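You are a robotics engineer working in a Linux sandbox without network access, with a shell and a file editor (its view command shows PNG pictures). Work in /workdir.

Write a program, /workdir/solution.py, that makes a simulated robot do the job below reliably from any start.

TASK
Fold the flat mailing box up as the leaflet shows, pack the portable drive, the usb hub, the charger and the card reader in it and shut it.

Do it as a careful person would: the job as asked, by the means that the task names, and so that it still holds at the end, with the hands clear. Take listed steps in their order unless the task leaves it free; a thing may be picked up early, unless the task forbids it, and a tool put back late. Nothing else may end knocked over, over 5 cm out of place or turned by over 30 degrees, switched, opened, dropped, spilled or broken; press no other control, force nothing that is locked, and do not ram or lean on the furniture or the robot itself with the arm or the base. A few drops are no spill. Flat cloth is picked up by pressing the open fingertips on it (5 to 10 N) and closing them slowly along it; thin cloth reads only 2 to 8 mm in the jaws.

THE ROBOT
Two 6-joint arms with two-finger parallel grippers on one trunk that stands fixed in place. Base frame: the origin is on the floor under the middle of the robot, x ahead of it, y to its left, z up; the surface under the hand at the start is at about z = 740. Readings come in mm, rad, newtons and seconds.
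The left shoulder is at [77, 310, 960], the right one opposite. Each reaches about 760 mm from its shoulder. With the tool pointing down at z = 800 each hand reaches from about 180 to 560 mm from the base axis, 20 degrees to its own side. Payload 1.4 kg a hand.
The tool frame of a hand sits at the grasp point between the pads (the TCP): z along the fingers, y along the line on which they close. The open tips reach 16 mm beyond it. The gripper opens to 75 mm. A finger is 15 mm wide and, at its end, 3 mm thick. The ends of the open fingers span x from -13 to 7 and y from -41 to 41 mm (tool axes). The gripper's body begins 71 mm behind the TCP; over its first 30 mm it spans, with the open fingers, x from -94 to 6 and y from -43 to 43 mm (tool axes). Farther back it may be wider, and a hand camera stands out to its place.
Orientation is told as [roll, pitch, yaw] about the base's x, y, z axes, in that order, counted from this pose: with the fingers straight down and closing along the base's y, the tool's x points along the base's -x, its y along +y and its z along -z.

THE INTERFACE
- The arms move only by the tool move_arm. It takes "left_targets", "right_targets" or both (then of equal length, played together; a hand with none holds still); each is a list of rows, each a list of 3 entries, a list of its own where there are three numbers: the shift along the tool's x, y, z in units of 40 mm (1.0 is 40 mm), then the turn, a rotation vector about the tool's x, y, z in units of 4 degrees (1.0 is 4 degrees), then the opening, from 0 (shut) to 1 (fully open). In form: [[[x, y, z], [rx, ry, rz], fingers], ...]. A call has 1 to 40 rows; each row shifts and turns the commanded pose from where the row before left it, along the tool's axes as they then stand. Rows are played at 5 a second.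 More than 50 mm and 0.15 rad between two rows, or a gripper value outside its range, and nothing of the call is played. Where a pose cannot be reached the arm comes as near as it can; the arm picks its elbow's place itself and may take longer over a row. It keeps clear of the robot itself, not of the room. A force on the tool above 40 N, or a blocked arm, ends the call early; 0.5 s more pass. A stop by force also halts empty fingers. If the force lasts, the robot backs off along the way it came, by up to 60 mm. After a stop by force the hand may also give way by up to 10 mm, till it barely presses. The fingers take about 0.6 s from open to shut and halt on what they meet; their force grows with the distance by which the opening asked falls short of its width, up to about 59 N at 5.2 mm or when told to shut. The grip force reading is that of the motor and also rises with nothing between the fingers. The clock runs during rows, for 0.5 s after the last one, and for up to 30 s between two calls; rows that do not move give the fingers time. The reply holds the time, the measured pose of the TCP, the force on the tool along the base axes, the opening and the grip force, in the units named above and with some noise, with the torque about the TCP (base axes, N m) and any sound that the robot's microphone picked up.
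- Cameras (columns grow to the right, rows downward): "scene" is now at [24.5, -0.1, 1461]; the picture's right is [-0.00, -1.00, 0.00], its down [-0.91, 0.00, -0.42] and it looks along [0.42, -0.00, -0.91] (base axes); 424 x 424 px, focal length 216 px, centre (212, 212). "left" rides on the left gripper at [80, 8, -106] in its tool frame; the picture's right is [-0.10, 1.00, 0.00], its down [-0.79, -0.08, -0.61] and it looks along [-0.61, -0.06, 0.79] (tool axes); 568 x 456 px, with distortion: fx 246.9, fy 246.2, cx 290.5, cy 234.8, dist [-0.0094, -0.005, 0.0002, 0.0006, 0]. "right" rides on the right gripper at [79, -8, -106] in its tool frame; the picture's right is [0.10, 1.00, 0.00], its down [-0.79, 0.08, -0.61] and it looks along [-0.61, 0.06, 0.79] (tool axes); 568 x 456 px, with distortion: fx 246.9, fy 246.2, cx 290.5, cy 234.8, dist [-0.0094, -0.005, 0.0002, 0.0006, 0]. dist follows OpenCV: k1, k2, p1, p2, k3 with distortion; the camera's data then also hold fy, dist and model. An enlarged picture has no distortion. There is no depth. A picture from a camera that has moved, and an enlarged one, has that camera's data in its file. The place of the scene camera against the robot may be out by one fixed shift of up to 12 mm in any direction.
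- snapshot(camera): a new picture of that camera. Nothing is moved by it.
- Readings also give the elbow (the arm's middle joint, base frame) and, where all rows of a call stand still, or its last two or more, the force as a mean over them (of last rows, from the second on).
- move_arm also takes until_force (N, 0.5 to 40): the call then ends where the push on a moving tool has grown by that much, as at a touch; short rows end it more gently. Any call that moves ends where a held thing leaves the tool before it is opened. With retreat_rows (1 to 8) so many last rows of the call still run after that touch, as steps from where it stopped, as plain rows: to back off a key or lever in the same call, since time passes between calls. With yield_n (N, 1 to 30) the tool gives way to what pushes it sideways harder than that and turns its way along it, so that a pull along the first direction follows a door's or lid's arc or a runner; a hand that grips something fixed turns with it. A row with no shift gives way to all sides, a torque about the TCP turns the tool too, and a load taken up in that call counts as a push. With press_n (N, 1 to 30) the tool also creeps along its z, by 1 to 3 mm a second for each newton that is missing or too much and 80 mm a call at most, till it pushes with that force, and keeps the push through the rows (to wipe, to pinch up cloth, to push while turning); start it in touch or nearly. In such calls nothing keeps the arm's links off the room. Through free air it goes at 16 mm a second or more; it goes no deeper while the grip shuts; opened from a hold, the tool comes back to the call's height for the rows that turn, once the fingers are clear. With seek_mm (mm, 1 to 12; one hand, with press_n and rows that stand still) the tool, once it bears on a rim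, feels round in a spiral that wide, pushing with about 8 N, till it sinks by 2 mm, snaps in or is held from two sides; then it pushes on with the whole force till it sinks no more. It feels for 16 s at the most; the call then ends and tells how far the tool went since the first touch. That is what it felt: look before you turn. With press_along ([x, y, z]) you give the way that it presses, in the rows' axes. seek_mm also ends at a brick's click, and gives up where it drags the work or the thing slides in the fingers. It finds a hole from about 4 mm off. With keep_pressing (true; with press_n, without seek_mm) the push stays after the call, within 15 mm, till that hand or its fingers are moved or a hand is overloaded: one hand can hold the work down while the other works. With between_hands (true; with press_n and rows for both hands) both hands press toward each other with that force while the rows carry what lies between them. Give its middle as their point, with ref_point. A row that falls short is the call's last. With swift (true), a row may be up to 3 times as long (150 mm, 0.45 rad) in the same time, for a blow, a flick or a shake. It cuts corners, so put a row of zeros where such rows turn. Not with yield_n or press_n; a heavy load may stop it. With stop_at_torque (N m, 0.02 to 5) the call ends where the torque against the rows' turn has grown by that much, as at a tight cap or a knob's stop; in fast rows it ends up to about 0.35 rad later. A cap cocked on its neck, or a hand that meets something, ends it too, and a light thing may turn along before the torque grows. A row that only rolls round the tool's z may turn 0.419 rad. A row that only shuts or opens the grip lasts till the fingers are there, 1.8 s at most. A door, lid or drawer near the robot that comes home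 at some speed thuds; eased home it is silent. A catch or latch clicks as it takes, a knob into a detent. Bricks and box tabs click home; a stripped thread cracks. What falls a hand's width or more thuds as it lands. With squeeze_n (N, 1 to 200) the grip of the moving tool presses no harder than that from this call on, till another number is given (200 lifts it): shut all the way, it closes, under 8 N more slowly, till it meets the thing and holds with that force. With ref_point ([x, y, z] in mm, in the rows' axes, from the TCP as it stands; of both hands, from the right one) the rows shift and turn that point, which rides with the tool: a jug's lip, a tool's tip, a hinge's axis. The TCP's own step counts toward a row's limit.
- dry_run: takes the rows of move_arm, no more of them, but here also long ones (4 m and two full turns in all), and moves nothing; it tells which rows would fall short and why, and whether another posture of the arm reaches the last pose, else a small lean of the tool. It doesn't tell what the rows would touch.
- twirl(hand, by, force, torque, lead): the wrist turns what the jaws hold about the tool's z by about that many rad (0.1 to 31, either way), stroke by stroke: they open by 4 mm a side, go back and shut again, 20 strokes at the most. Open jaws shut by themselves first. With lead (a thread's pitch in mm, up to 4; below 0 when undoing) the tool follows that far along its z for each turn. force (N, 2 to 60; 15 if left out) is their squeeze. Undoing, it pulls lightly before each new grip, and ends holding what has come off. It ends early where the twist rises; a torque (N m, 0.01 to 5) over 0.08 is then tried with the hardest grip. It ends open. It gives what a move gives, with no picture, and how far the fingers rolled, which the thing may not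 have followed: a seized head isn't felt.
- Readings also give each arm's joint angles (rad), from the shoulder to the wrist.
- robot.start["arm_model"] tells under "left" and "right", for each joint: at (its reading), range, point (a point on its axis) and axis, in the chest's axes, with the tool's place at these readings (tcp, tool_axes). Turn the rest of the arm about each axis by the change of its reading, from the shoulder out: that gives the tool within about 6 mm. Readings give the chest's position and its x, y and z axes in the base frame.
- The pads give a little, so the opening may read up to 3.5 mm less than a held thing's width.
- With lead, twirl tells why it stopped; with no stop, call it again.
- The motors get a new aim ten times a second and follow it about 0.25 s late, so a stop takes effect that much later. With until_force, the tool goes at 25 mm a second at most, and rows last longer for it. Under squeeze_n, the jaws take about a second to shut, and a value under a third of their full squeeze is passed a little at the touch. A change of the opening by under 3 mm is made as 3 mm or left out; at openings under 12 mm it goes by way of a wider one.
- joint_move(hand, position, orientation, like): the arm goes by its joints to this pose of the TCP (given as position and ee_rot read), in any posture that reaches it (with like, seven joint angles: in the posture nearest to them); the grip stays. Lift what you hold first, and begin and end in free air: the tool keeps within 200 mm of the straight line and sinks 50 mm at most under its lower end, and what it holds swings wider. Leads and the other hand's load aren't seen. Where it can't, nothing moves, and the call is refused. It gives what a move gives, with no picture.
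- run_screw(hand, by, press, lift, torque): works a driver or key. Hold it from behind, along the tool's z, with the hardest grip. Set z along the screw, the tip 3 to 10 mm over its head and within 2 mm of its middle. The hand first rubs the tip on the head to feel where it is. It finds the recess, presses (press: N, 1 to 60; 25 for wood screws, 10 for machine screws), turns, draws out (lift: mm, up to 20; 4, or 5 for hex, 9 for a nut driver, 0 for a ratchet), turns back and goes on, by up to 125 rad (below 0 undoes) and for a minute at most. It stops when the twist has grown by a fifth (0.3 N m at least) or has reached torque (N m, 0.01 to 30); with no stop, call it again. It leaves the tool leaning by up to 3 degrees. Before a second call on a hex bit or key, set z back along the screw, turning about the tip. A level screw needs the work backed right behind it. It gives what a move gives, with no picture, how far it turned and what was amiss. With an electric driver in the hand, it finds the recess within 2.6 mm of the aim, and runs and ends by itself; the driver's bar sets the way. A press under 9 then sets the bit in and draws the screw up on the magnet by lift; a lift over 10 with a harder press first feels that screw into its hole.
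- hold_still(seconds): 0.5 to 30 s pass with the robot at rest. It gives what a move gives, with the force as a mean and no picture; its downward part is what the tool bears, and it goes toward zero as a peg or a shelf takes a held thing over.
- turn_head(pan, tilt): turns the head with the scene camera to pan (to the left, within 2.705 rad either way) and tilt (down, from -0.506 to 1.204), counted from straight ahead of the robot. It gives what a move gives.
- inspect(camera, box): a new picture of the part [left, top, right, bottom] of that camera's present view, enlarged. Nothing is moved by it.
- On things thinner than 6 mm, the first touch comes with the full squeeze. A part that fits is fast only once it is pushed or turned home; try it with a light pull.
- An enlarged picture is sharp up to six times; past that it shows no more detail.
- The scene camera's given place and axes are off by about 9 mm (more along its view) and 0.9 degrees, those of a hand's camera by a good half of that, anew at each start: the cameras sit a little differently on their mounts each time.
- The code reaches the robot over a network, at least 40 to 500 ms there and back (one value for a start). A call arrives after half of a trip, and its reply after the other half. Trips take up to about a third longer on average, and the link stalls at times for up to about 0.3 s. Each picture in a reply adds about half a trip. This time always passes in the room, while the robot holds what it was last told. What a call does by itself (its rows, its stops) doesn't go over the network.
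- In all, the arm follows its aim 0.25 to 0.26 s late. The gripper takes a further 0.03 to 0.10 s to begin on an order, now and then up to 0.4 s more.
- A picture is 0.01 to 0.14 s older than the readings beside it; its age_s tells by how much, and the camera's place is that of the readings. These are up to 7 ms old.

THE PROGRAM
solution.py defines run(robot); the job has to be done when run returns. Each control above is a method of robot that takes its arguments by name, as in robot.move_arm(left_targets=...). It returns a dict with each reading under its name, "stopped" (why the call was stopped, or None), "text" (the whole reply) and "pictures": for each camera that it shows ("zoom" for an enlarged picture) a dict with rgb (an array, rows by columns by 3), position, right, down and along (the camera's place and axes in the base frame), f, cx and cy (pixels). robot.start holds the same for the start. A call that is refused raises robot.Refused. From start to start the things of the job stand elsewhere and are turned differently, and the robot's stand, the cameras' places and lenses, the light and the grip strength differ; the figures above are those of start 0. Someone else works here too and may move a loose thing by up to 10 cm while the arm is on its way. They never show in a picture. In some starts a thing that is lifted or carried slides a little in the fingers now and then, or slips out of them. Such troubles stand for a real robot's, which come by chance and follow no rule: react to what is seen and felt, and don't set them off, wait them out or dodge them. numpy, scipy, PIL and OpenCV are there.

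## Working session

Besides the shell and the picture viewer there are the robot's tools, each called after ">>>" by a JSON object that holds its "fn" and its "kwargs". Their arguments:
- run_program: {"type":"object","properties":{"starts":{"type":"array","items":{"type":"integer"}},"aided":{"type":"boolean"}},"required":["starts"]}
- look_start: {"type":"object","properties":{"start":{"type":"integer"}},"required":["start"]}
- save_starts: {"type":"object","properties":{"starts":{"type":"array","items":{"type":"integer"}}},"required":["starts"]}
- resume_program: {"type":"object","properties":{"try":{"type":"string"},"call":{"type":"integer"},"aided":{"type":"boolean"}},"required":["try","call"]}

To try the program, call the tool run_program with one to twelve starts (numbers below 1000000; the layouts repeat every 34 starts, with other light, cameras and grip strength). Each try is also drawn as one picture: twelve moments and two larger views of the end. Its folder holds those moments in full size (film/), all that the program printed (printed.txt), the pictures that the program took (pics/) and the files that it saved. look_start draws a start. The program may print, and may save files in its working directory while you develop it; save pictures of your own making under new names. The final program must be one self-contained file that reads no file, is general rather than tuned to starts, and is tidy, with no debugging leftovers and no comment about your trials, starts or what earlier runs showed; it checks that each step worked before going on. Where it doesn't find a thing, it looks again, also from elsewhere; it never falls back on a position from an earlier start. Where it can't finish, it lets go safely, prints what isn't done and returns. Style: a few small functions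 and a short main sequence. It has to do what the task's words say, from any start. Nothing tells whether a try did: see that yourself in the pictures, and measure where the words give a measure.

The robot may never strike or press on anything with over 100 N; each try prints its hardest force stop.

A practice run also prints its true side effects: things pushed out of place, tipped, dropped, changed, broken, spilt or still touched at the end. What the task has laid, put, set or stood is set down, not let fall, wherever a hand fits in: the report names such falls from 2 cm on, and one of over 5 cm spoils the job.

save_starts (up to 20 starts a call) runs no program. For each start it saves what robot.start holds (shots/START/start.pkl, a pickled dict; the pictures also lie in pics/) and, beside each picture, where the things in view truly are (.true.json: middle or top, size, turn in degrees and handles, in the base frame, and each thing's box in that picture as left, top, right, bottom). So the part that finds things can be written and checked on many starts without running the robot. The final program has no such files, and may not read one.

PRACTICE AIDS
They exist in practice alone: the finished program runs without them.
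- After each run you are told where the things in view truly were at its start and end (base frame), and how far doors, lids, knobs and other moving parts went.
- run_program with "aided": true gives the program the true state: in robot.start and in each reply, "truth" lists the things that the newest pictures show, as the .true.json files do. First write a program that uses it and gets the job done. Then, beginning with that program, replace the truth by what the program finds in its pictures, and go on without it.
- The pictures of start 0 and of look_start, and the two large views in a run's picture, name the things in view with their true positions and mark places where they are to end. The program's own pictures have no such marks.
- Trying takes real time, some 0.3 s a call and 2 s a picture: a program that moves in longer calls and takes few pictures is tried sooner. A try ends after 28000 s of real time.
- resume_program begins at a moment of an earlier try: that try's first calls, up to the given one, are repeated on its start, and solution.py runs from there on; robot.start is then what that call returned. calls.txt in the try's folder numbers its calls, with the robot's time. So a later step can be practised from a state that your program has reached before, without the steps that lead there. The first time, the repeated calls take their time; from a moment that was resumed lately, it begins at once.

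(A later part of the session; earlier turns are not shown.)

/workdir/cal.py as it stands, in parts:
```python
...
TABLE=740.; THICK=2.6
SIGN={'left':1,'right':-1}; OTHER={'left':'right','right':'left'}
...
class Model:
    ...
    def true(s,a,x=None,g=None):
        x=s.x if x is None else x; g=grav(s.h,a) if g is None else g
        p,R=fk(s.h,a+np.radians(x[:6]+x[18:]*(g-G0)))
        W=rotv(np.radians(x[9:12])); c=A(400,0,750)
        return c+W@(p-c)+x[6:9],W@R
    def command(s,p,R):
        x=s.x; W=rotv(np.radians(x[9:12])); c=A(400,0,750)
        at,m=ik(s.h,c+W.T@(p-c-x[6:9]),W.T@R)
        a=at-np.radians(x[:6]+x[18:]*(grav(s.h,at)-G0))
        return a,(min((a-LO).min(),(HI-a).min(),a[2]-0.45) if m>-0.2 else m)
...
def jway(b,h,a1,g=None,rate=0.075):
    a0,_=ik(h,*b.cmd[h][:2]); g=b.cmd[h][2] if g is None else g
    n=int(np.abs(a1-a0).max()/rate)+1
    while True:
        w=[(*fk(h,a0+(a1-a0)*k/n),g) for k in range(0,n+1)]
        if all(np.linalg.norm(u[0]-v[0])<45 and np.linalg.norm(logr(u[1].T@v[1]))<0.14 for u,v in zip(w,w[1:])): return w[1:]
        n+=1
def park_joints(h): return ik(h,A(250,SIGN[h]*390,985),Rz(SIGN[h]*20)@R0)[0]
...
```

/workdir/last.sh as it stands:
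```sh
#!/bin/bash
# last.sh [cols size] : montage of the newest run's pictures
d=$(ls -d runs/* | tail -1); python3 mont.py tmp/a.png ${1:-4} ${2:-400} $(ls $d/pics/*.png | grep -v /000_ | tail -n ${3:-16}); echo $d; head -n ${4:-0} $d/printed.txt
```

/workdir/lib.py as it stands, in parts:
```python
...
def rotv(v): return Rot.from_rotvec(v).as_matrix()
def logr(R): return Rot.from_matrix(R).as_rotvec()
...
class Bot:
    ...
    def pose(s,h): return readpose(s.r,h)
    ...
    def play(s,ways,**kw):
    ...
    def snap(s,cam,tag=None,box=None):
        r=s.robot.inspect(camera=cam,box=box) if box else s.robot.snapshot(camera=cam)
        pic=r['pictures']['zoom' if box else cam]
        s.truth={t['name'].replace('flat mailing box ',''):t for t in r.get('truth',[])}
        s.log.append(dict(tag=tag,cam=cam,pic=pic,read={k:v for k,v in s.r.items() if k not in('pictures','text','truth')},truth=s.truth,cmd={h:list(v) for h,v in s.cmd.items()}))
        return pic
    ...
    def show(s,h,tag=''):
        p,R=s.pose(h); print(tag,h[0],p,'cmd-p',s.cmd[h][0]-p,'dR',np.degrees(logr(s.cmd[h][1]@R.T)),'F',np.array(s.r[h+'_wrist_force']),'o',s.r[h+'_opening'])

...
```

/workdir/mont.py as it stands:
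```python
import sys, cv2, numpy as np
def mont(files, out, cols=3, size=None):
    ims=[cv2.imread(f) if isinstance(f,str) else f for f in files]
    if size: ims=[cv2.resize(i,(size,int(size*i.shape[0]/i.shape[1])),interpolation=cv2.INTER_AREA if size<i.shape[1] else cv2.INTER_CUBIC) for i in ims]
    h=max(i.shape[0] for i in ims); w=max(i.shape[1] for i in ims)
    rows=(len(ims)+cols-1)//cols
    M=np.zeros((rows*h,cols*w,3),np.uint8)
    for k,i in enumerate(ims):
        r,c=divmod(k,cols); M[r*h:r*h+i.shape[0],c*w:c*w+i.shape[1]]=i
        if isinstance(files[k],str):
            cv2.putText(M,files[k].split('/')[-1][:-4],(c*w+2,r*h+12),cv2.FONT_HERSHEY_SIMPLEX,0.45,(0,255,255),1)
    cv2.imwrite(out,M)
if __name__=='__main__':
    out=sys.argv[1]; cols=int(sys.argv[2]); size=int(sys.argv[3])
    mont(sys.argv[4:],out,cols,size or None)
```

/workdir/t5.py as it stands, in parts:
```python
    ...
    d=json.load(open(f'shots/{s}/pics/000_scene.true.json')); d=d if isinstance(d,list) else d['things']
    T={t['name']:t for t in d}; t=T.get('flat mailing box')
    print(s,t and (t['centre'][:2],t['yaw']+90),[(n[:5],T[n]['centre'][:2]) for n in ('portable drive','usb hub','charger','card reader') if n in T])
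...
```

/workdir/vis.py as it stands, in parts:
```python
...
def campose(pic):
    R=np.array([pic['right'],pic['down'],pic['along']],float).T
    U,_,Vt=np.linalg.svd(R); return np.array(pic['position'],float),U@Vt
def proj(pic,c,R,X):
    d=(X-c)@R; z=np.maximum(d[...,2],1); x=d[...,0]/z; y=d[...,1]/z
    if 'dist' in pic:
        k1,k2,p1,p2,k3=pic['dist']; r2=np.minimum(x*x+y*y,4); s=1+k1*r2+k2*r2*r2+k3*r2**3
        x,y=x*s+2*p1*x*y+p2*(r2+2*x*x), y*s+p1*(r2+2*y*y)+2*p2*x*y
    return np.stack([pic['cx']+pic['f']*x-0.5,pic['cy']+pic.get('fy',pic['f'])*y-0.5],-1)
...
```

```bash
cd /workdir && cat > ex.py <<'E'
from cal import *
BAND=np.radians([0.25,0.7,0.5,0.35,0.35,0.3])
TIP=A(0,0,16)
KJ=A(80,80,80,10,10,10)*1000
Z3=np.zeros(3)
class W:
    """aim of a hand: fingertip place p, axes R, opening g, force F on the work, point of the tool that p means"""
    def __init__(s,p,R,g,F=Z3,at=TIP): s.p=A(*p); s.R=R; s.g=g; s.F=A(*F); s.at=A(*at)
    def but(s,**k):
        d=dict(s.__dict__); d.update(k)
        if 'at' in k and 'p' not in k: d['p']=s.p+d['R']@(A(*k['at'])-s.at)
        return W(**d)
def between(a,b,step,turn,dF=2.5):
    a=a.but(at=b.at); w=logr(a.R.T@b.R)
    n=max(1,int(np.ceil(max(np.linalg.norm(b.p-a.p)/step,np.degrees(np.linalg.norm(w))/turn,np.linalg.norm(b.F-a.F)/dF)-1e-6)))
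    return [W(a.p+(b.p-a.p)*k/n,a.R@rotv(w*k/n),b.g,a.F+(b.F-a.F)*k/n,b.at) for k in range(1,n+1)]
class Rig(Bot):
    def __init__(s,robot,cal):
        super().__init__(robot); D=pickle.load(open(cal,'rb'))
        s.box=D['box'].copy(); s.M={h:D[h] for h in SIGN}; s.fric={h:np.zeros(6) for h in SIGN}
        s.aim={h:W(*s.tip(h,TIP),s.cmd[h][2]) for h in SIGN}; s.last={h:ik(h,*s.pose(h))[0] for h in SIGN}
        s.T={}; s.mlog=[]
    def frame(s): return A(s.box[0],s.box[1],TABLE),Rz(s.box[2])
    def tip(s,h,at=None):
        at=s.aim[h].at if at is None else at
        p,R=s.M[h].true(ik(h,*s.pose(h))[0]); o,B=s.frame()
        return B.T@(p+R@at-o),B.T@R
    def solve(s,h,w):
        o,B=s.frame(); a,m=s.M[h].command(o+B@(w.p-w.R@w.at),B@w.R)
        p,R,pts,ax=fk(h,a,True); d=np.cross(ax,p+R@w.at-pts)@(B@w.F)/KJ
        if min(m,(a+d-LO).min(),(HI-a-d).min())<0.02: raise RuntimeError(f'{h} cannot reach {w.p} {np.degrees(a)} {np.degrees(d)}')
        return a,d
    def path(s,h,*pts,step=30,turn=6,dF=2.5):
        w=[s.aim[h]]
        for q in pts:
            q=q if isinstance(q,W) else w[-1].but(**q) if isinstance(q,dict) else w[-1].but(p=q)
            w+=between(w[-1],q,step,turn,dF)
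        return w[1:]
    def run(s,ways,comp=1,**kw):
        out={}
        for h,way in ways.items():
            o=[]
            for w in way:
                a,d=s.solve(h,w)
                s.fric[h]=np.clip(s.fric[h]+4*(a-s.last[h]),-BAND,BAND); s.last[h]=a
                o.append((*fk(h,a+d+comp*s.fric[h]),w.g))
            out[h]=o; s.aim[h]=way[-1]
        r=s.play(out,**kw)
        for h in ways: s.mlog.append((h,ik(h,*s.cmd[h][:2])[0],ik(h,*s.pose(h))[0],r[h+'_wrist_force'],r[h+'_wrist_torque']))
        if r['stopped']:
            for h in ways: s.aim[h]=s.aim[h].but(p=s.tip(h)[0],R=s.tip(h)[1],F=Z3); s.last[h]=ik(h,*s.pose(h))[0]; s.fric[h]=np.zeros(6)
        return r
    def move(s,h,*pts,step=30,turn=6,dF=2.5,**kw): return s.run({h:s.path(h,*pts,step=step,turn=turn,dF=dF)},**kw)
    def jmove(s,**tg):
        ways={}
        for h,w in tg.items():
            a,_=s.solve(h,w)
            ways[h]=jway(s,h,a,w.g); s.aim[h]=w; s.last[h]=a; s.fric[h]=np.zeros(6)
        return s.play(ways)
    def park(s,*hs):
        s.play({h:jway(s,h,park_joints(h)) for h in hs})
        for h in hs: s.aim[h]=W(*s.tip(h,TIP),s.cmd[h][2]); s.last[h]=park_joints(h); s.fric[h]=np.zeros(6)
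    def ang(s):
        T={t['name'].replace('flat mailing box ',''):t for t in s.r.get('truth',[])}; s.T=T
        sh=lambda n:''.join(w[0] for w in n.split()).upper()
        o=' '.join(f"{sh(n)}={t['now']:.0f}" for n,t in sorted(T.items()) if 'now' in t and abs(t['now'])>0.6)
        t=T.get('flat mailing box')
        return o+(f" | {t['centre'][0]:.0f},{t['centre'][1]:.0f},{t['centre'][2]:.0f} y{t['yaw']+90:.0f} t{t['tilt']}" if t else '')
    def say(s,h,tag=''):
        p,R=s.tip(h); o,B=s.frame(); snd=[f'{k}:{v}' for k,v in s.r.items() if 'sound' in k or 'hear' in k]
        print(tag,h[0],p,'lag',s.aim[h].p-p,'F',(B.T@s.r[h+'_wrist_force']).round().astype(int),s.ang(),*snd)
    def top(s,tag=None,c=(20,0,20),r=62):
        if not hasattr(s,'scam'): s.scam=s.snap('scene')
        o,B=s.frame(); q=proj(s.scam,*campose(s.scam),o+B@A(*c))
        return s.snap('scene',tag,[int(q[0]-r),int(q[1]-r),int(q[0]+r),int(q[1]+r)])
    def save(s): pickle.dump((s.log,s.mlog),open('log.pkl','wb'))
def ori(yaw=0,pitch=0,roll=0): return Rz(yaw)@Ry(pitch)@Rx(roll)@R0
def sync(b):
    """practice only: follow the true box"""
    b.ang(); t=b.T.get('flat mailing box')
    if t is None: return
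    now=A(t['centre'][0],t['centre'][1],t['yaw']+90)
    if not hasattr(b,'t0'): b.t0=now; b.box0=b.box.copy(); return
    setbox(b,b.box0+now-b.t0)
def setbox(b,new):
    o,B=b.frame(); b.box=A(*new); o2,B2=b.frame()
    for h in SIGN:
        w=b.aim[h]; b.aim[h]=w.but(p=B2.T@(o+B@w.p-o2),R=B2.T@B@w.R,F=B2.T@B@w.F)
def cs(t): return np.cos(np.radians(t)),np.sin(np.radians(t))
E
cat > solution.py <<'E'
import sys; sys.path.insert(0,'/workdir')
from ex import *
def run(robot):
    b=Rig(robot,'/workdir/cal0.pkl')
    try: go(b)
    finally: b.save()
def go(b):
    b.robot.turn_head(pan=0,tilt=1.0)
    b.jmove(left=W((0,60,50),ori(0,0,-15),0),right=W((0,-158,50),ori(0,0,12),0))
    b.top(); b.move('left',A(0,60,40)); sync(b)
    b.move('left',A(0,60,8),A(0,60,2),dict(F=(0,0,-22)),step=10); b.say('left'); sync(b)
    F=9
    b.move('right',dict(at=(0,3,16),p=(0,-153,10)),dict(p=(0,-153,0),F=(0,0,-3)),step=10); b.say('right'); z=b.tip('right')[0][2]
    b.move('right',A(0,-147,z),dict(F=(0,F,-2)),step=3); b.say('right'); sync(b)
    v=b.tip('right')[0][1]; v=-146.7
    def arc(t,F,f=1.5,lean=12):
        c,s=cs(t); rad=A(0,-c,s); tan=A(0,s,c)
        return dict(p=A(0,-101.6,z)+45*rad,F=-F*rad+f*tan,R=ori(0,0,lean))
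    for t in (4,8,12,16,22,30,40):
        b.move('right',arc(t,F),step=1.5); b.say('right',t)
        if t>8 and b.T['right side']['now']<2: break
    b.snap('right'); b.top()
    b.move('right',dict(F=(0,0,0))); b.say('right','relax')
    p=b.aim['right'].p
    b.move('right',p+A(0,-25,5),step=8); b.say('right','off')
    b.robot.hold_still(seconds=3); b.move('right',b.aim['right'].p); b.say('right','wait')
    b.top()
E
```

```text
(no output)
```

>>> {"fn": "run_program", "kwargs": {"starts": [0], "aided": true}}

```text
start 0: the program ran to its end; ended at 27 s after 18 calls; force stops 0; side effects: parcel is still touched; picture: runs/012_start0/film.png
truly, at the start (base frame, mm): flat mailing box middle [350.0, -32.0, 741.0], turned -90.0 degrees; portable drive middle [295.0, 263.0, 748.0], turned -107.0 degrees; flat mailing box inside top [352.0, -32.0, 743.0], turned -90.0 degrees; usb hub middle [529.0, 177.0, 749.0], turned -27.0 degrees; charger middle [278.0, -281.0, 750.0], turned 28.0 degrees; card reader middle [498.0, -258.0, 748.0], turned -143.0 degrees; key brush middle [245.0, 445.0, 781.0], turned -90.0 degrees; lens pen middle [245.0, 505.0, 773.0], turned -90.0 degrees; flat mailing box right side middle [350.0, -156.0, 741.0], turned to 0.0 degrees (shut 90.0, open 0.0); flat mailing box right front ear middle [253.0, -156.0, 741.0], turned to -0.0 degrees (shut 90.0, open 0.0); air bulb middle [245.0, 385.0, 784.0], turned -90.0 degrees; flat mailing box front wall middle [256.0, -32.0, 741.0], turned to -0.0 degrees (shut 90.0, open 0.0); flat mailing box wall top middle [230.0, -32.0, 741.0], turned to -0.0 degrees (shut 90.0, open 0.0); flat mailing box inner wall middle [205.0, -32.0, 741.0], turned to 0.0 degrees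 (shut 90.0, open 0.0); flat mailing box right back ear middle [444.0, -156.0, 741.0], turned to 0.0 degrees (shut 90.0, open 0.0); flat mailing box back wall middle [445.0, -32.0, 741.0], turned to -0.0 degrees (shut 90.0, open 0.0)
truly, at the end (base frame, mm): flat mailing box middle [350.0, -32.0, 741.0], turned -90.0 degrees; portable drive middle [295.0, 263.0, 748.0], turned -107.0 degrees; flat mailing box inside top [352.0, -32.0, 743.0], turned -90.0 degrees; usb hub middle [529.0, 177.0, 749.0], turned -27.0 degrees; charger middle [278.0, -281.0, 750.0], turned 28.0 degrees; card reader middle [498.0, -258.0, 748.0], turned -143.0 degrees; flat mailing box right side middle [350.0, -156.0, 742.0], turned to 0.5 degrees (shut 90.0, open 0.0); flat mailing box left side middle [351.0, 92.0, 741.0], turned to 0.1 degrees (shut 90.0, open 0.0); flat mailing box right front ear middle [253.0, -156.0, 742.0], turned to -0.0 degrees (shut 90.0, open 0.0); flat mailing box left front ear middle [254.0, 92.0, 742.0], turned to 0.0 degrees (shut 90.0, open 0.0); flat mailing box left back ear middle [444.0, 92.0, 742.0], turned to 0.1 degrees (shut 90.0, open 0.0); flat mailing box front wall middle [256.0, -32.0, 742.0], turned to 0.0 degrees (shut 90.0, open 0.0); flat mailing box right back ear middle [444.0, -156.0, 742.0], turned to 0.0 degrees (shut 90.0, open 0.0); flat mailing box back wall middle [445.0, -32.0, 741.0], turned to 0.1 degrees (shut 90.0, open 0.0); flat mailing box wall top middle [230.0, -32.0, 742.0], turned to -0.0 degrees (shut 90.0, open 0.0); flat mailing box inner wall middle [205.0, -32.0, 742.0], turned to -0.0 degrees (shut 90.0, open 0.0)
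truly, parts that move: flat mailing box right side turns from 90 (shut) to 0 (open) degrees: 0 at the start, 0 to 5 on the way, 0.5 at the end; flat mailing box right front ear turns from 90 (shut) to 0 (open) degrees: -0 at the start, -0 to -0 on the way, -0 at the end; flat mailing box front wall turns from 90 (shut) to 0 (open) degrees: -0 at the start, -0 to -0 on the way, 0 at the end; flat mailing box wall top turns from 90 (shut) to 0 (open) degrees: -0 at the start, -0 to -0 on the way, -0 at the end; flat mailing box inner wall turns from 90 (shut) to 0 (open) degrees: 0 at the start, 0 to 0 on the way, -0 at the end; flat mailing box right back ear turns from 90 (shut) to 0 (open) degrees: 0 at the start, 0 to 0 on the way, 0 at the end; flat mailing box back wall turns from 90 (shut) to 0 (open) degrees: -0 at the start, -0 to 0.1 on the way, 0.1 at the end; flat mailing box left side turns from 90 (shut) to 0 (open) degrees: 0 at the start, 0 to 0.1 on the way, 0.1 at the end
 l [-1.  62.8  2.7] lag [ 1.  -2.8 -0.7] F [-2  4 27]  | 350,-32,741 y0 t0
 r [  -4.4 -154.     2.1] lag [ 4.4  1.  -2.1] F [-1 -1  8]  | 350,-32,741 y0 t0
 r [  -0.3 -141.3    4.9] lag [ 0.3 -5.7 -2.8] F [-1 -8  0] RS=1 | 350,-32,741 y0 t0
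4 r [   0.2 -140.9    6.7] lag [-0.2 -5.6 -1.5] F [ 1 -8 -1] RS=3 | 350,-32,741 y0 t0
8 r [   0.2 -140.8    8.1] lag [-0.2 -5.3  0.2] F [ 0 -8 -2] RS=5 | 350,-32,741 y0 t0
12 r [   7.6 -106.7   22.6] lag [ -7.6 -38.9 -11.2] F [ 0  0 -1]  | 350,-32,741 y0 t0
relax r [   4.5 -140.6   15.2] lag [-4.5 -5.  -3.8] F [ 1  0 -1]  | 350,-32,741 y0 t0
off r [  -3.7 -170.5   16.3] lag [ 3.7 -0.1  0.1] F [-2  0 -1]  | 350,-32,741 y0 t0
wait r [  -4.2 -171.5   16.6] lag [ 4.2  0.9 -0.2] F [0 1 0]  | 350,-32,741 y0 t0
```

```bash
cd /workdir && cat > t6.py <<'E'
from ex import *
import sys
_,M=pickle.load(open(sys.argv[1]+'/log.pkl','rb'))
for h,ac,am,F,T in M:
    p,R,pts,ax=fk(h,am,True)
    tau=-(np.cross(ax,p-pts)@A(*F)/1000+ax@A(*T))
    print(h[0],np.degrees(ac-am).round(2),tau.round(2).tolist(),(tau/(ac-am)).round())
E
python3 t6.py runs/012_start0; ./last.sh 3 500 3
```

```text
l [ 0.1  0.7  0.2 -0.4 -0.2  0.1] [-0.04, 0.48, 0.44, 0.13, 0.04, 0.03] [-25.  37. 105. -18. -10.  15.]
l [-0.2  7.   2.5 -5.2  7.1 -0.8] [-0.54, 9.28, 3.27, -1.77, 1.26, -0.08] [126.  76.  74.  19.  10.   6.]
r [ 0.1  1.8  0.5 -1.9 -0.5 -0.2] [0.11, 2.25, 0.86, -0.4, -0.19, -0.01] [117.  71.  98.  12.  20.   2.]
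r [ 1.4  0.4 -0.8 -3.2  7.5 -2. ] [2.15, -0.7, -1.26, -0.66, 1.35, -0.3] [  85. -102.   92.   12.   10.    9.]
r [ 1.5 -1.2 -0.9 -2.7  8.4 -2.1] [2.47, -0.45, -0.41, -0.11, 1.47, -0.34] [92. 21. 27.  2. 10.  9.]
r [ 1.6 -1.2 -1.1 -2.3  8.2 -2. ] [2.14, -0.94, -1.13, -0.5, 1.39, -0.38] [78. 44. 61. 12. 10. 11.]
r [ 0.1 -0.8 -0.  -0.2  0.8 -0.4] [0.06, -0.19, -0.03, 0.05, 0.1, -0.03] [ 27.  13. 350. -11.   7.   4.]
r [-0.2 -0.5  0.4  0.1 -0.5  0.2] [0.18, -0.21, 0.24, 0.29, 0.12, -0.04] [-50.  25.  38. 307. -13.  -9.]
r [-0.2 -0.3 -0.3  0.6  0.   0.6] [-0.23, -0.51, -0.72, -0.29, -0.08, -0.0] [  63.   83.  146.  -29. -126.   -0.]
r [-0.1 -0.3 -0.3  0.4  0.   0.4] [-0.23, 0.11, 0.16, 0.07, -0.17, 0.05] [ 280.  -22.  -30.   10. -776.    8.]
runs/012_start0
```

View /workdir/tmp/a.png

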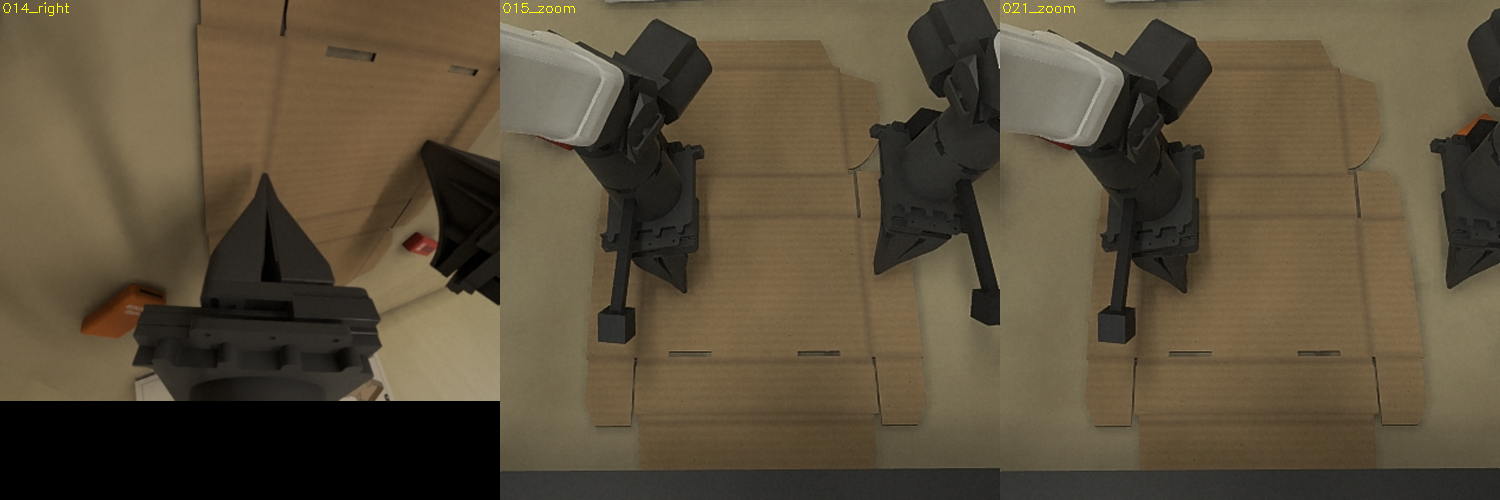

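```bash
cd /workdir && cat > solution.py <<'E'
import sys; sys.path.insert(0,'/workdir')
from ex import *
def run(robot):
    b=Rig(robot,'/workdir/cal0.pkl')
    try: go(b)
    finally: b.save()
def attempt(b,name,edge,d,R,at,g,F,part,hs=(2,4,6,9,12,16,20),step=1.0,h='right'):
    e=A(*edge,0); d=A(*d,0); up=A(0,0,1); sync(b)
    b.move(h,b.aim[h].p*[1,1,0]+40*up,W(e-8*d+40*up,R,g,at=at))
    b.move(h,e-7*d+8*up,dict(p=e-7*d,F=-1.5*up),step=16); z=b.tip(h)[0][2]
    b.move(h,e+z*up,dict(F=F*d-1.5*up),step=3,dF=1.5); p=b.tip(h)[0]
    out=f'{name}: z{z:.1f} in{(p-e)@d:.1f} '
    for k in hs:
        b.move(h,dict(p=e+(z+k)*up+d*k*k/90,F=F*d),step=step); b.ang(); q=b.tip(h)[0]
        a=[b.T[n]['now'] for n in part if n in b.T]
        out+=f"| {q[2]-z:.1f} {'/'.join(f'{x:.0f}' for x in a)} F{b.r[h+'_wrist_force'][2]:.0f}"
        if (q-p)@d>10+k*k/90: break
    b.move(h,dict(p=e-12*d+(z+k)*up,F=Z3),step=10); b.ang()
    print(out,'->',[round(b.T[n]['now'],1) for n in part if n in b.T])
def go(b):
    b.robot.turn_head(pan=0,tilt=1.0)
    b.jmove(left=W((0,60,50),ori(0,0,-15),0),right=W((0,-158,50),ori(0,0,12),0))
    b.top(); b.move('left',A(0,60,40)); sync(b)
    b.move('left',A(0,60,8),A(0,60,2),dict(F=(0,0,-15)),step=10); b.say('left'); sync(b)
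    S=['right side']; e=(0,-146.7); d=(0,1)
    attempt(b,'closed0',e,d,ori(0,0,0),(0,2,16),0,5,S)
    attempt(b,'closed-12',e,d,ori(0,0,-8),(0,2,16),0,5,S)
    attempt(b,'pad0',e,d,ori(0,0,2),(0,-19,16),0.5,5,S)
    attempt(b,'outer',e,d,ori(0,0,-2),(0,21,16),0.5,5,S)
    attempt(b,'xside',e,d,Rx(3)@ori(-90+180*0,0,0),(-7,0,16),0,5,S)
    attempt(b,'ear side',(-102,-145),d,ori(0,0,3),(0,2,16),0,4,S+['right front ear'])
    attempt(b,'ear tip',(-127.5,-122),(1,0),Ry(-3)@ori(0,0,0),(-7,0,16),0,4,S+['right front ear'])
    attempt(b,'wing',(190,-134.5),d,ori(0,0,3),(0,2,16),0,3,['right lid wing','lid','back wall'])
    b.top()
E
```

```text
(no output)
```

>>> {"fn": "run_program", "kwargs": {"starts": [0], "aided": true}}

```text
start 0: the program crashed; ended at 119 s after 76 calls; force stops 0; side effects: parcel is still touched; picture: runs/013_start0/film.png
truly, at the start (base frame, mm): flat mailing box middle [350.0, -32.0, 741.0], turned -90.0 degrees; portable drive middle [295.0, 263.0, 748.0], turned -107.0 degrees; flat mailing box inside top [352.0, -32.0, 743.0], turned -90.0 degrees; usb hub middle [529.0, 177.0, 749.0], turned -27.0 degrees; charger middle [278.0, -281.0, 750.0], turned 28.0 degrees; card reader middle [498.0, -258.0, 748.0], turned -143.0 degrees; key brush middle [245.0, 445.0, 781.0], turned -90.0 degrees; lens pen middle [245.0, 505.0, 773.0], turned -90.0 degrees; flat mailing box right side middle [350.0, -156.0, 741.0], turned to 0.0 degrees (shut 90.0, open 0.0); flat mailing box right front ear middle [253.0, -156.0, 741.0], turned to -0.0 degrees (shut 90.0, open 0.0); air bulb middle [245.0, 385.0, 784.0], turned -90.0 degrees; flat mailing box front wall middle [256.0, -32.0, 741.0], turned to -0.0 degrees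 (shut 90.0, open 0.0); flat mailing box wall top middle [230.0, -32.0, 741.0], turned to -0.0 degrees (shut 90.0, open 0.0); flat mailing box inner wall middle [205.0, -32.0, 741.0], turned to 0.0 degrees (shut 90.0, open 0.0); flat mailing box right back ear middle [444.0, -156.0, 741.0], turned to 0.0 degrees (shut 90.0, open 0.0); flat mailing box back wall middle [445.0, -32.0, 741.0], turned to -0.0 degrees (shut 90.0, open 0.0)
truly, at the end (base frame, mm): flat mailing box middle [351.0, -32.0, 741.0], turned -90.0 degrees; portable drive middle [295.0, 263.0, 748.0], turned -107.0 degrees; flat mailing box inside top [352.0, -32.0, 743.0], turned -90.0 degrees; usb hub middle [529.0, 177.0, 749.0], turned -27.0 degrees; charger middle [278.0, -281.0, 750.0], turned 28.0 degrees; card reader middle [498.0, -258.0, 748.0], turned -143.0 degrees; flat mailing box left side middle [351.0, 92.0, 742.0], turned to 0.1 degrees (shut 90.0, open 0.0); flat mailing box right front ear middle [254.0, -156.0, 742.0], turned to -0.0 degrees (shut 90.0, open 0.0); flat mailing box left front ear middle [254.0, 92.0, 742.0], turned to 0.0 degrees (shut 90.0, open 0.0); flat mailing box left back ear middle [444.0, 92.0, 742.0], turned to 0.1 degrees (shut 90.0, open 0.0); flat mailing box front wall middle [256.0, -32.0, 742.0], turned to 0.0 degrees (shut 90.0, open 0.0); flat mailing box back wall middle [445.0, -32.0, 741.0], turned to 0.1 degrees (shut 90.0, open 0.0); flat mailing box inner wall middle [205.0, -32.0, 742.0], turned to -0.0 degrees (shut 90.0, open 0.0); flat mailing box wall top middle [231.0, -32.0, 742.0], turned to -0.0 degrees (shut 90.0, open 0.0); flat mailing box right side middle [351.0, -156.0, 742.0], turned to 0.0 degrees (shut 90.0, open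 0.0); flat mailing box left lid wing middle [537.0, 82.0, 741.0], turned to 0.0 degrees (shut 90.0, open 0.0)
truly, parts that move: flat mailing box right side turns from 90 (shut) to 0 (open) degrees: 0 at the start, -0.1 to 11 on the way, 0 at the end; flat mailing box right front ear turns from 90 (shut) to 0 (open) degrees: -0 at the start, -0 to 0.1 on the way, -0 at the end; flat mailing box front wall turns from 90 (shut) to 0 (open) degrees: -0 at the start, -0 to -0 on the way, 0 at the end; flat mailing box wall top turns from 90 (shut) to 0 (open) degrees: -0 at the start, -0 to -0 on the way, -0 at the end; flat mailing box inner wall turns from 90 (shut) to 0 (open) degrees: 0 at the start, 0 to 0 on the way, -0 at the end; flat mailing box right back ear turns from 90 (shut) to 0 (open) degrees: 0 at the start, 0 to 0.2 on the way, 0.2 at the end; flat mailing box back wall turns from 90 (shut) to 0 (open) degrees: -0 at the start, -0 to 0.1 on the way, 0.1 at the end; flat mailing box left side turns from 90 (shut) to 0 (open) degrees: 0 at the start, 0 to 0.1 on the way, 0.1 at the end
 l [-1.2 62.1  2.5] lag [ 1.2 -2.1 -0.5] F [-1  3 20]  | 350,-32,741 y0 t0
closed0: z1.1 in3.5 | 1.0 0 F-1| 4.0 4 F-2| 4.7 5 F-2| 6.7 8 F-3| 10.9 0 F-1 -> [0.2]
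closed-12: z0.4 in3.2 | 1.7 1 F0| 2.8 2 F-2| 4.3 4 F-2| 6.5 7 F-2| 7.4 8 F-3| 11.0 11 F-3| 21.3 0 F-1 -> [0.0]
pad0: z2.3 in3.7 | 1.5 1 F-1| 2.6 2 F-2| 3.7 4 F-2| 12.6 1 F-1 -> [0.8]
outer: z1.0 in2.1 | 1.2 1 F-1| 3.8 4 F-1| 5.1 6 F-3| 7.4 9 F-2| 12.5 0 F0 -> [0.0]
xside: z3.6 in19.6 | 9.7 0 F-1| 11.0 0 F-1| 13.2 0 F0| 16.0 0 F-0| 20.0 0 F-0| 23.6 0 F-0| 28.3 0 F-0 -> [0.0]
ear side: z2.2 in11.7 | 9.1 0/-0 F-0| 12.3 0/-0 F-1| 14.4 0/-0 F-2| 17.6 0/-0 F-1| 19.6 0/-0 F-1| 24.2 0/-0 F-1| 28.9 0/-0 F-2 -> [0.0, -0.0]
ear tip: z6.8 in30.3 | 15.4 0/-0 F-1| 16.3 0/-0 F-1| 19.5 0/-0 F-0| 22.6 0/-0 F-0| 24.8 0/-0 F-1| 28.1 0/-0 F-1| 33.3 0/-0 F-1 -> [0.0, -0.0]
Traceback (most recent call last):
  File "solution.py", line 5, in run
    try: go(b)
         ~~^^^
  File "solution.py", line 33, in go
    attempt(b,'wing',(190,-134.5),d,ori(0,0,3),(0,2,16),0,3,['right lid wing','lid','back wall'])
    ~~~~~~~^^^^^^^^^^^^^^^^^^^^^^^^^^^^^^^^^^^^^^^^^^^^^^^^^^^^^^^^^^^^^^^^^^^^^^^^^^^^^^^^^^^^^^
  File "solution.py", line 9, in attempt
    b.move(h,b.aim[h].p*[1,1,0]+40*up,W(e-8*d+40*up,R,g,at=at))
    ~~~~~~^^^^^^^^^^^^^^^^^^^^^^^^^^^^^^^^^^^^^^^^^^^^^^^^^^^^^
  File "/workdir/ex.py", line 53, in move
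    def move(s,h,*pts,step=30,turn=6,dF=2.5,**kw): return s.run({h:s.path(h,*pts,step=step,turn=turn,dF=dF)},**kw)
                                                          ~~~~~^^^^^^^^^^^^^^^^^^^^^^^^^^^^^^^^^^^^^^^^^^^^^^^^^^^
  File "/workdir/ex.py", line 44, in run
    a,d=s.solve(h,w)
        ~~~~~~~^^^^^
  File "/workdir/ex.py", line 31, in solve
    if min(m,(a+d-LO).min(),(HI-a-d).min())<0.02: raise RuntimeError(f'{h} cannot reach {w.p} {np.degrees(a)} {np.degrees(d)}')
                                                  ^^^^^^^^^^^^^^^^^^^^^^^^^^^^^^^^^^^^^^^^^^^^^^^^^^^^^^^^^^^^^^^^^^^^^^^^^^^^^
RuntimeError: right cannot reach [ 190.  -142.5   40. ] [ 12.3  82.   13.1  84.8   2.6 -12.9] [0. 0. 0. 0. 0. 0.]
```

```bash
cd /workdir && python3 - <<'E'
s=open('solution.py').read()
s=s.replace("dict(p=e-7*d,F=-1.5*up),step=16); z=b.tip(h)[0][2]","dict(p=e-7*d,F=-4*up),step=16); z=b.tip(h)[0][2]")
s=s.replace("dict(F=F*d-1.5*up),step=3,dF=1.5)","dict(F=F*d-3*up),step=3,dF=1.5)")
s=s.replace("hs=(2,4,6,9,12,16,20)","hs=(4,8,12,16,20,25,30)")
i=s.index("    attempt(b,'closed0'")
s=s[:i].replace("F=(0,0,-15)","F=(0,0,-22)")+'''    attempt(b,'ear side',(-102,-145),d,ori(0,0,-3),(0,2,16),0,4,S+['right front ear'],hs=(4,8,12,16,20))
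    attempt(b,'wing',(190,-134.5),d,ori(0,-20,-3),(-7,2,16),0,3,['right lid wing','lid','back wall'],hs=(4,8,12,16,20))
    attempt(b,'closed-3 F10',e,d,ori(0,0,-3),(0,2,16),0,10,S)
    b.top()
'''
open('solution.py','w').write(s)
E
```

```text
(no output)
```

>>> {"fn": "run_program", "kwargs": {"starts": [0], "aided": true}}

```text
start 0: the program ran to its end; ended at 56 s after 32 calls; force stops 0; side effects: parcel is still touched; picture: runs/014_start0/film.png
truly, at the start (base frame, mm): flat mailing box middle [350.0, -32.0, 741.0], turned -90.0 degrees; portable drive middle [295.0, 263.0, 748.0], turned -107.0 degrees; flat mailing box inside top [352.0, -32.0, 743.0], turned -90.0 degrees; usb hub middle [529.0, 177.0, 749.0], turned -27.0 degrees; charger middle [278.0, -281.0, 750.0], turned 28.0 degrees; card reader middle [498.0, -258.0, 748.0], turned -143.0 degrees; key brush middle [245.0, 445.0, 781.0], turned -90.0 degrees; lens pen middle [245.0, 505.0, 773.0], turned -90.0 degrees; flat mailing box right side middle [350.0, -156.0, 741.0], turned to 0.0 degrees (shut 90.0, open 0.0); flat mailing box right front ear middle [253.0, -156.0, 741.0], turned to -0.0 degrees (shut 90.0, open 0.0); air bulb middle [245.0, 385.0, 784.0], turned -90.0 degrees; flat mailing box front wall middle [256.0, -32.0, 741.0], turned to -0.0 degrees (shut 90.0, open 0.0); flat mailing box wall top middle [230.0, -32.0, 741.0], turned to -0.0 degrees (shut 90.0, open 0.0); flat mailing box inner wall middle [205.0, -32.0, 741.0], turned to 0.0 degrees (shut 90.0, open 0.0); flat mailing box right back ear middle [444.0, -156.0, 741.0], turned to 0.0 degrees (shut 90.0, open 0.0); flat mailing box back wall middle [445.0, -32.0, 741.0],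 turned to -0.0 degrees (shut 90.0, open 0.0)
truly, at the end (base frame, mm): flat mailing box middle [351.0, -32.0, 741.0], turned -90.0 degrees; portable drive middle [295.0, 263.0, 748.0], turned -107.0 degrees; flat mailing box inside top [353.0, -32.0, 743.0], turned -90.0 degrees; usb hub middle [529.0, 177.0, 749.0], turned -27.0 degrees; charger middle [278.0, -281.0, 750.0], turned 28.0 degrees; card reader middle [498.0, -258.0, 748.0], turned -143.0 degrees; flat mailing box right side middle [351.0, -152.0, 754.0], turned to 34.2 degrees (shut 90.0, open 0.0); flat mailing box left side middle [351.0, 92.0, 742.0], turned to 0.1 degrees (shut 90.0, open 0.0); flat mailing box right back ear middle [445.0, -152.0, 754.0], turned to 0.0 degrees (shut 90.0, open 0.0); flat mailing box right front ear middle [254.0, -152.0, 754.0], turned to 0.2 degrees (shut 90.0, open 0.0); flat mailing box left front ear middle [254.0, 92.0, 742.0], turned to 0.0 degrees (shut 90.0, open 0.0); flat mailing box left back ear middle [444.0, 92.0, 742.0], turned to 0.1 degrees (shut 90.0, open 0.0); flat mailing box front wall middle [257.0, -32.0, 742.0], turned to 0.0 degrees (shut 90.0, open 0.0); flat mailing box back wall middle [445.0, -32.0, 741.0], turned to 0.1 degrees (shut 90.0, open 0.0); flat mailing box wall top middle [231.0, -32.0, 742.0], turned to -0.0 degrees (shut 90.0, open 0.0); flat mailing box inner wall middle [205.0, -32.0, 742.0], turned to -0.0 degrees (shut 90.0, open 0.0)
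truly, parts that move: flat mailing box right side turns from 90 (shut) to 0 (open) degrees: 0 at the start, 0 to 71.7 on the way, 34.2 at the end; flat mailing box right front ear turns from 90 (shut) to 0 (open) degrees: -0 at the start, -0 to 0.2 on the way, 0.2 at the end; flat mailing box front wall turns from 90 (shut) to 0 (open) degrees: -0 at the start, -0 to -0 on the way, 0 at the end; flat mailing box wall top turns from 90 (shut) to 0 (open) degrees: -0 at the start, -0 to -0 on the way, -0 at the end; flat mailing box inner wall turns from 90 (shut) to 0 (open) degrees: 0 at the start, 0 to 0 on the way, -0 at the end; flat mailing box right back ear turns from 90 (shut) to 0 (open) degrees: 0 at the start, 0 to 0 on the way, 0 at the end; flat mailing box back wall turns from 90 (shut) to 0 (open) degrees: -0 at the start, -0 to 4.6 on the way, 0.1 at the end; flat mailing box left side turns from 90 (shut) to 0 (open) degrees: 0 at the start, 0 to 0.1 on the way, 0.1 at the end
 l [-1.  62.8  2.7] lag [ 1.  -2.8 -0.7] F [-2  4 27]  | 350,-32,741 y0 t0
ear side: z2.2 in2.9 | 12.0 1/0 F0 -> [1.2, 0.2]
wing: z4.2 in3.4 | 3.1 1/-0/1 F-2| 5.7 2/-0/2 F-1| 9.0 2/0/3 F-1| 13.5 3/1/5 F-1| 22.8 1/-0/0 F-1 -> [1.1, -0.1, 0.1]
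closed-3 F10: z1.0 in4.4 | 6.9 9 F-2| 11.0 14 F-2| 14.0 18 F-4| 19.4 26 F-2| 25.2 34 F-0| 34.1 50 F1| 42.9 72 F4 -> [34.2]
```

```bash
cd /workdir && tail -5 runs/014_start0/calls.txt | cut -c1-200 && cat > solution.py <<'E'
import sys; sys.path.insert(0,'/workdir')
from ex import *
def run(robot):
    b=Rig(robot,'/workdir/cal0.pkl')
    try: go(b)
    finally: b.save()
def go(b):
    b.top(); b.aim['left']=b.aim['left'].but(g=0); b.aim['right']=b.aim['right'].but(g=0)
    print(b.robot.start.keys()); b.say('right'); b.say('left')
    h='right'
    def at(t,r=34): c,s=cs(t); return A(0,-101.6,1.3)+r*A(0,-c,s)-3*A(0,s,c)
    b.move(h,A(0,-165,30),dict(R=ori(0,0,15)),A(0,-160,12))
    for top,wait in ((90,0),(90,8),(110,0),(130,0),(150,0)):
        b.move(h,*[at(t) for t in range(40,top+1,10)],step=8); b.say(h,top)
        if wait: b.robot.hold_still(seconds=wait)
        b.move(h,*[at(t) for t in range(top,39,-10)],A(0,-160,14),step=8); b.say(h,'  rel')
    b.robot.hold_still(seconds=20); b.move(h,A(0,-160,15)); b.say(h,'  later')
    b.top(); b.snap('right')
E
```

```text
28 50.3 s move_arm
29 52.2 s move_arm
30 54.1 s move_arm
31 55.7 s move_arm
32 55.9 s inspect
```

>>> {"fn": "resume_program", "kwargs": {"try": "runs/014_start0", "call": 32, "aided": true}}

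```text
start 0: the program ran to its end; ended at 120 s after 18 calls; force stops 0; side effects: parcel is still touched; picture: runs/015_start0/film.png
truly, at the start (base frame, mm): flat mailing box middle [350.0, -32.0, 741.0], turned -90.0 degrees; portable drive middle [295.0, 263.0, 748.0], turned -107.0 degrees; flat mailing box inside top [352.0, -32.0, 743.0], turned -90.0 degrees; usb hub middle [529.0, 177.0, 749.0], turned -27.0 degrees; charger middle [278.0, -281.0, 750.0], turned 28.0 degrees; card reader middle [498.0, -258.0, 748.0], turned -143.0 degrees; key brush middle [245.0, 445.0, 781.0], turned -90.0 degrees; lens pen middle [245.0, 505.0, 773.0], turned -90.0 degrees; flat mailing box right side middle [350.0, -156.0, 741.0], turned to 0.0 degrees (shut 90.0, open 0.0); flat mailing box right front ear middle [253.0, -156.0, 741.0], turned to -0.0 degrees (shut 90.0, open 0.0); air bulb middle [245.0, 385.0, 784.0], turned -90.0 degrees; flat mailing box front wall middle [256.0, -32.0, 741.0], turned to -0.0 degrees (shut 90.0, open 0.0); flat mailing box wall top middle [230.0, -32.0, 741.0], turned to -0.0 degrees (shut 90.0, open 0.0); flat mailing box inner wall middle [205.0, -32.0, 741.0], turned to 0.0 degrees (shut 90.0, open 0.0); flat mailing box right back ear middle [444.0, -156.0, 741.0], turned to 0.0 degrees (shut 90.0, open 0.0); flat mailing box back wall middle [445.0, -32.0, 741.0], turned to -0.0 degrees (shut 90.0, open 0.0)
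truly, at the end (base frame, mm): flat mailing box middle [351.0, -32.0, 741.0], turned -90.0 degrees; portable drive middle [295.0, 263.0, 748.0], turned -107.0 degrees; flat mailing box inside top [353.0, -32.0, 743.0], turned -90.0 degrees; usb hub middle [529.0, 177.0, 749.0], turned -27.0 degrees; charger middle [278.0, -281.0, 750.0], turned 28.0 degrees; card reader middle [498.0, -258.0, 748.0], turned -143.0 degrees; flat mailing box right side middle [351.0, -148.0, 759.0], turned to 51.9 degrees (shut 90.0, open 0.0); flat mailing box left side middle [351.0, 92.0, 742.0], turned to 0.2 degrees (shut 90.0, open 0.0); flat mailing box right front ear middle [255.0, -148.0, 759.0], turned to 0.2 degrees (shut 90.0, open 0.0); flat mailing box right back ear middle [445.0, -148.0, 759.0], turned to 0.0 degrees (shut 90.0, open 0.0); flat mailing box left front ear middle [254.0, 91.0, 742.0], turned to 0.0 degrees (shut 90.0, open 0.0); flat mailing box left back ear middle [445.0, 92.0, 742.0], turned to 0.1 degrees (shut 90.0, open 0.0); flat mailing box front wall middle [257.0, -33.0, 742.0], turned to 0.0 degrees (shut 90.0, open 0.0); flat mailing box back wall middle [445.0, -32.0, 741.0], turned to 0.1 degrees (shut 90.0, open 0.0); flat mailing box wall top middle [231.0, -33.0, 742.0], turned to -0.0 degrees (shut 90.0, open 0.0); flat mailing box inner wall middle [206.0, -33.0, 742.0], turned to -0.0 degrees (shut 90.0, open 0.0)
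truly, parts that move: flat mailing box right side turns from 90 (shut) to 0 (open) degrees: 0 at the start, 0 to 102.6 on the way, 51.9 at the end; flat mailing box right front ear turns from 90 (shut) to 0 (open) degrees: -0 at the start, -0 to 0.2 on the way, 0.2 at the end; flat mailing box front wall turns from 90 (shut) to 0 (open) degrees: -0 at the start, -0 to -0 on the way, 0 at the end; flat mailing box wall top turns from 90 (shut) to 0 (open) degrees: -0 at the start, -0 to -0 on the way, -0 at the end; flat mailing box inner wall turns from 90 (shut) to 0 (open) degrees: 0 at the start, 0 to 0 on the way, -0 at the end; flat mailing box right back ear turns from 90 (shut) to 0 (open) degrees: 0 at the start, 0 to 0 on the way, 0 at the end; flat mailing box back wall turns from 90 (shut) to 0 (open) degrees: -0 at the start, -0 to 4.6 on the way, 0.1 at the end; flat mailing box left side turns from 90 (shut) to 0 (open) degrees: 0 at the start, 0 to 0.2 on the way, 0.2 at the end
dict_keys(['stopped', 'text', 't', 'left_position', 'left_ee_rot', 'left_wrist_force', 'left_wrist_torque', 'left_opening', 'left_finger_force', 'left_joint angles', 'left_elbow', 'right_position', 'right_ee_rot', 'right_wrist_force', 'right_wrist_torque', 'right_opening', 'right_finger_force', 'right_joint angles', 'right_elbow', 'chest position', 'chest axes', 'head pan, tilt', '3.42 times; it has an f, cx and cy of its own', 'truth', 'pictures', 'arm_model'])
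 r [   1.3 -158.8   38.4] lag [0. 0. 0.] F [ 2  0 -1] RS=34 | 351,-32,741 y0 t0
 l [-1.1 62.2  2.5] lag [0. 0. 0.] F [-1  4 27] RS=34 | 351,-32,741 y0 t0
90 r [  -1.  -122.1   35.6] lag [ 1.  17.5 -0.3] F [ 0 -5  3] RS=63 | 351,-32,741 y0 t0
  rel r [  -2.  -162.5   14.3] lag [ 2.   2.5 -0.3] F [0 0 0] RS=34 | 351,-32,741 y0 t0
90 r [  -1.9 -120.8   35.6] lag [ 1.9 16.2 -0.3] F [ 0 -4  1] RS=65 | 351,-32,741 y0 t0
  rel r [  -1.9 -163.    14.1] lag [ 1.9  3.  -0.1] F [ 0 -1  0] RS=34 | 351,-32,741 y0 t0
110 r [  -1.4 -114.9   36.4] lag [ 1.4 22.1 -2.1] F [-2 -6  6] RS=73 | 351,-32,741 y0 t0
  rel r [  -1.3 -163.4   14.9] lag [ 1.3  3.4 -0.9] F [0 0 0] RS=36 | 351,-32,741 y0 t0
130 r [  -1.3 -101.9   29.1] lag [ 1.3 19.9  0.1] F [ 0 -4  2] RS=91 | 351,-32,741 y0 t0
  rel r [  -1.6 -162.2   15.3] lag [ 1.6  2.2 -1.3] F [1 0 1] RS=46 | 351,-32,741 y0 t0
150 r [ -2.7 -97.4  22.6] lag [ 2.7 23.8 -1.7] F [-1 -5  2] RS=103 | 351,-32,741 y0 t0
  rel r [  -1.2 -162.    15. ] lag [ 1.2  2.  -1. ] F [0 0 1] RS=52 | 351,-32,741 y0 t0
  later r [  -3.5 -163.    15.1] lag [ 3.5  3.  -0.1] F [ 1  1 -1] RS=52 | 351,-32,741 y0 t0
```

```bash
cd /workdir && python3 - <<'E'
s=open('solution.py').read()
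i=s.index("    for top,wait")
s=s[:i]+'''    def st(t,f): c,s=cs(t); return dict(p=at(t,36),F=f*A(0,s,c))
    for top in (110,130,150,170,180):
        b.move(h,*[st(t,min(5,max(0,(t-45)/10))) for t in range(40,top+1,10)],step=8); b.say(h,top)
        if top==180: b.move(h,dict(F=(0,0,-15))); b.say(h,'press'); b.top(); b.snap('right')
        b.move(h,*[st(t,0) for t in range(top,39,-10)],A(0,-160,14),step=8); b.say(h,'  rel')
    b.top(); b.snap('right')
'''
open('solution.py','w').write(s)
E
```

```text
(no output)
```

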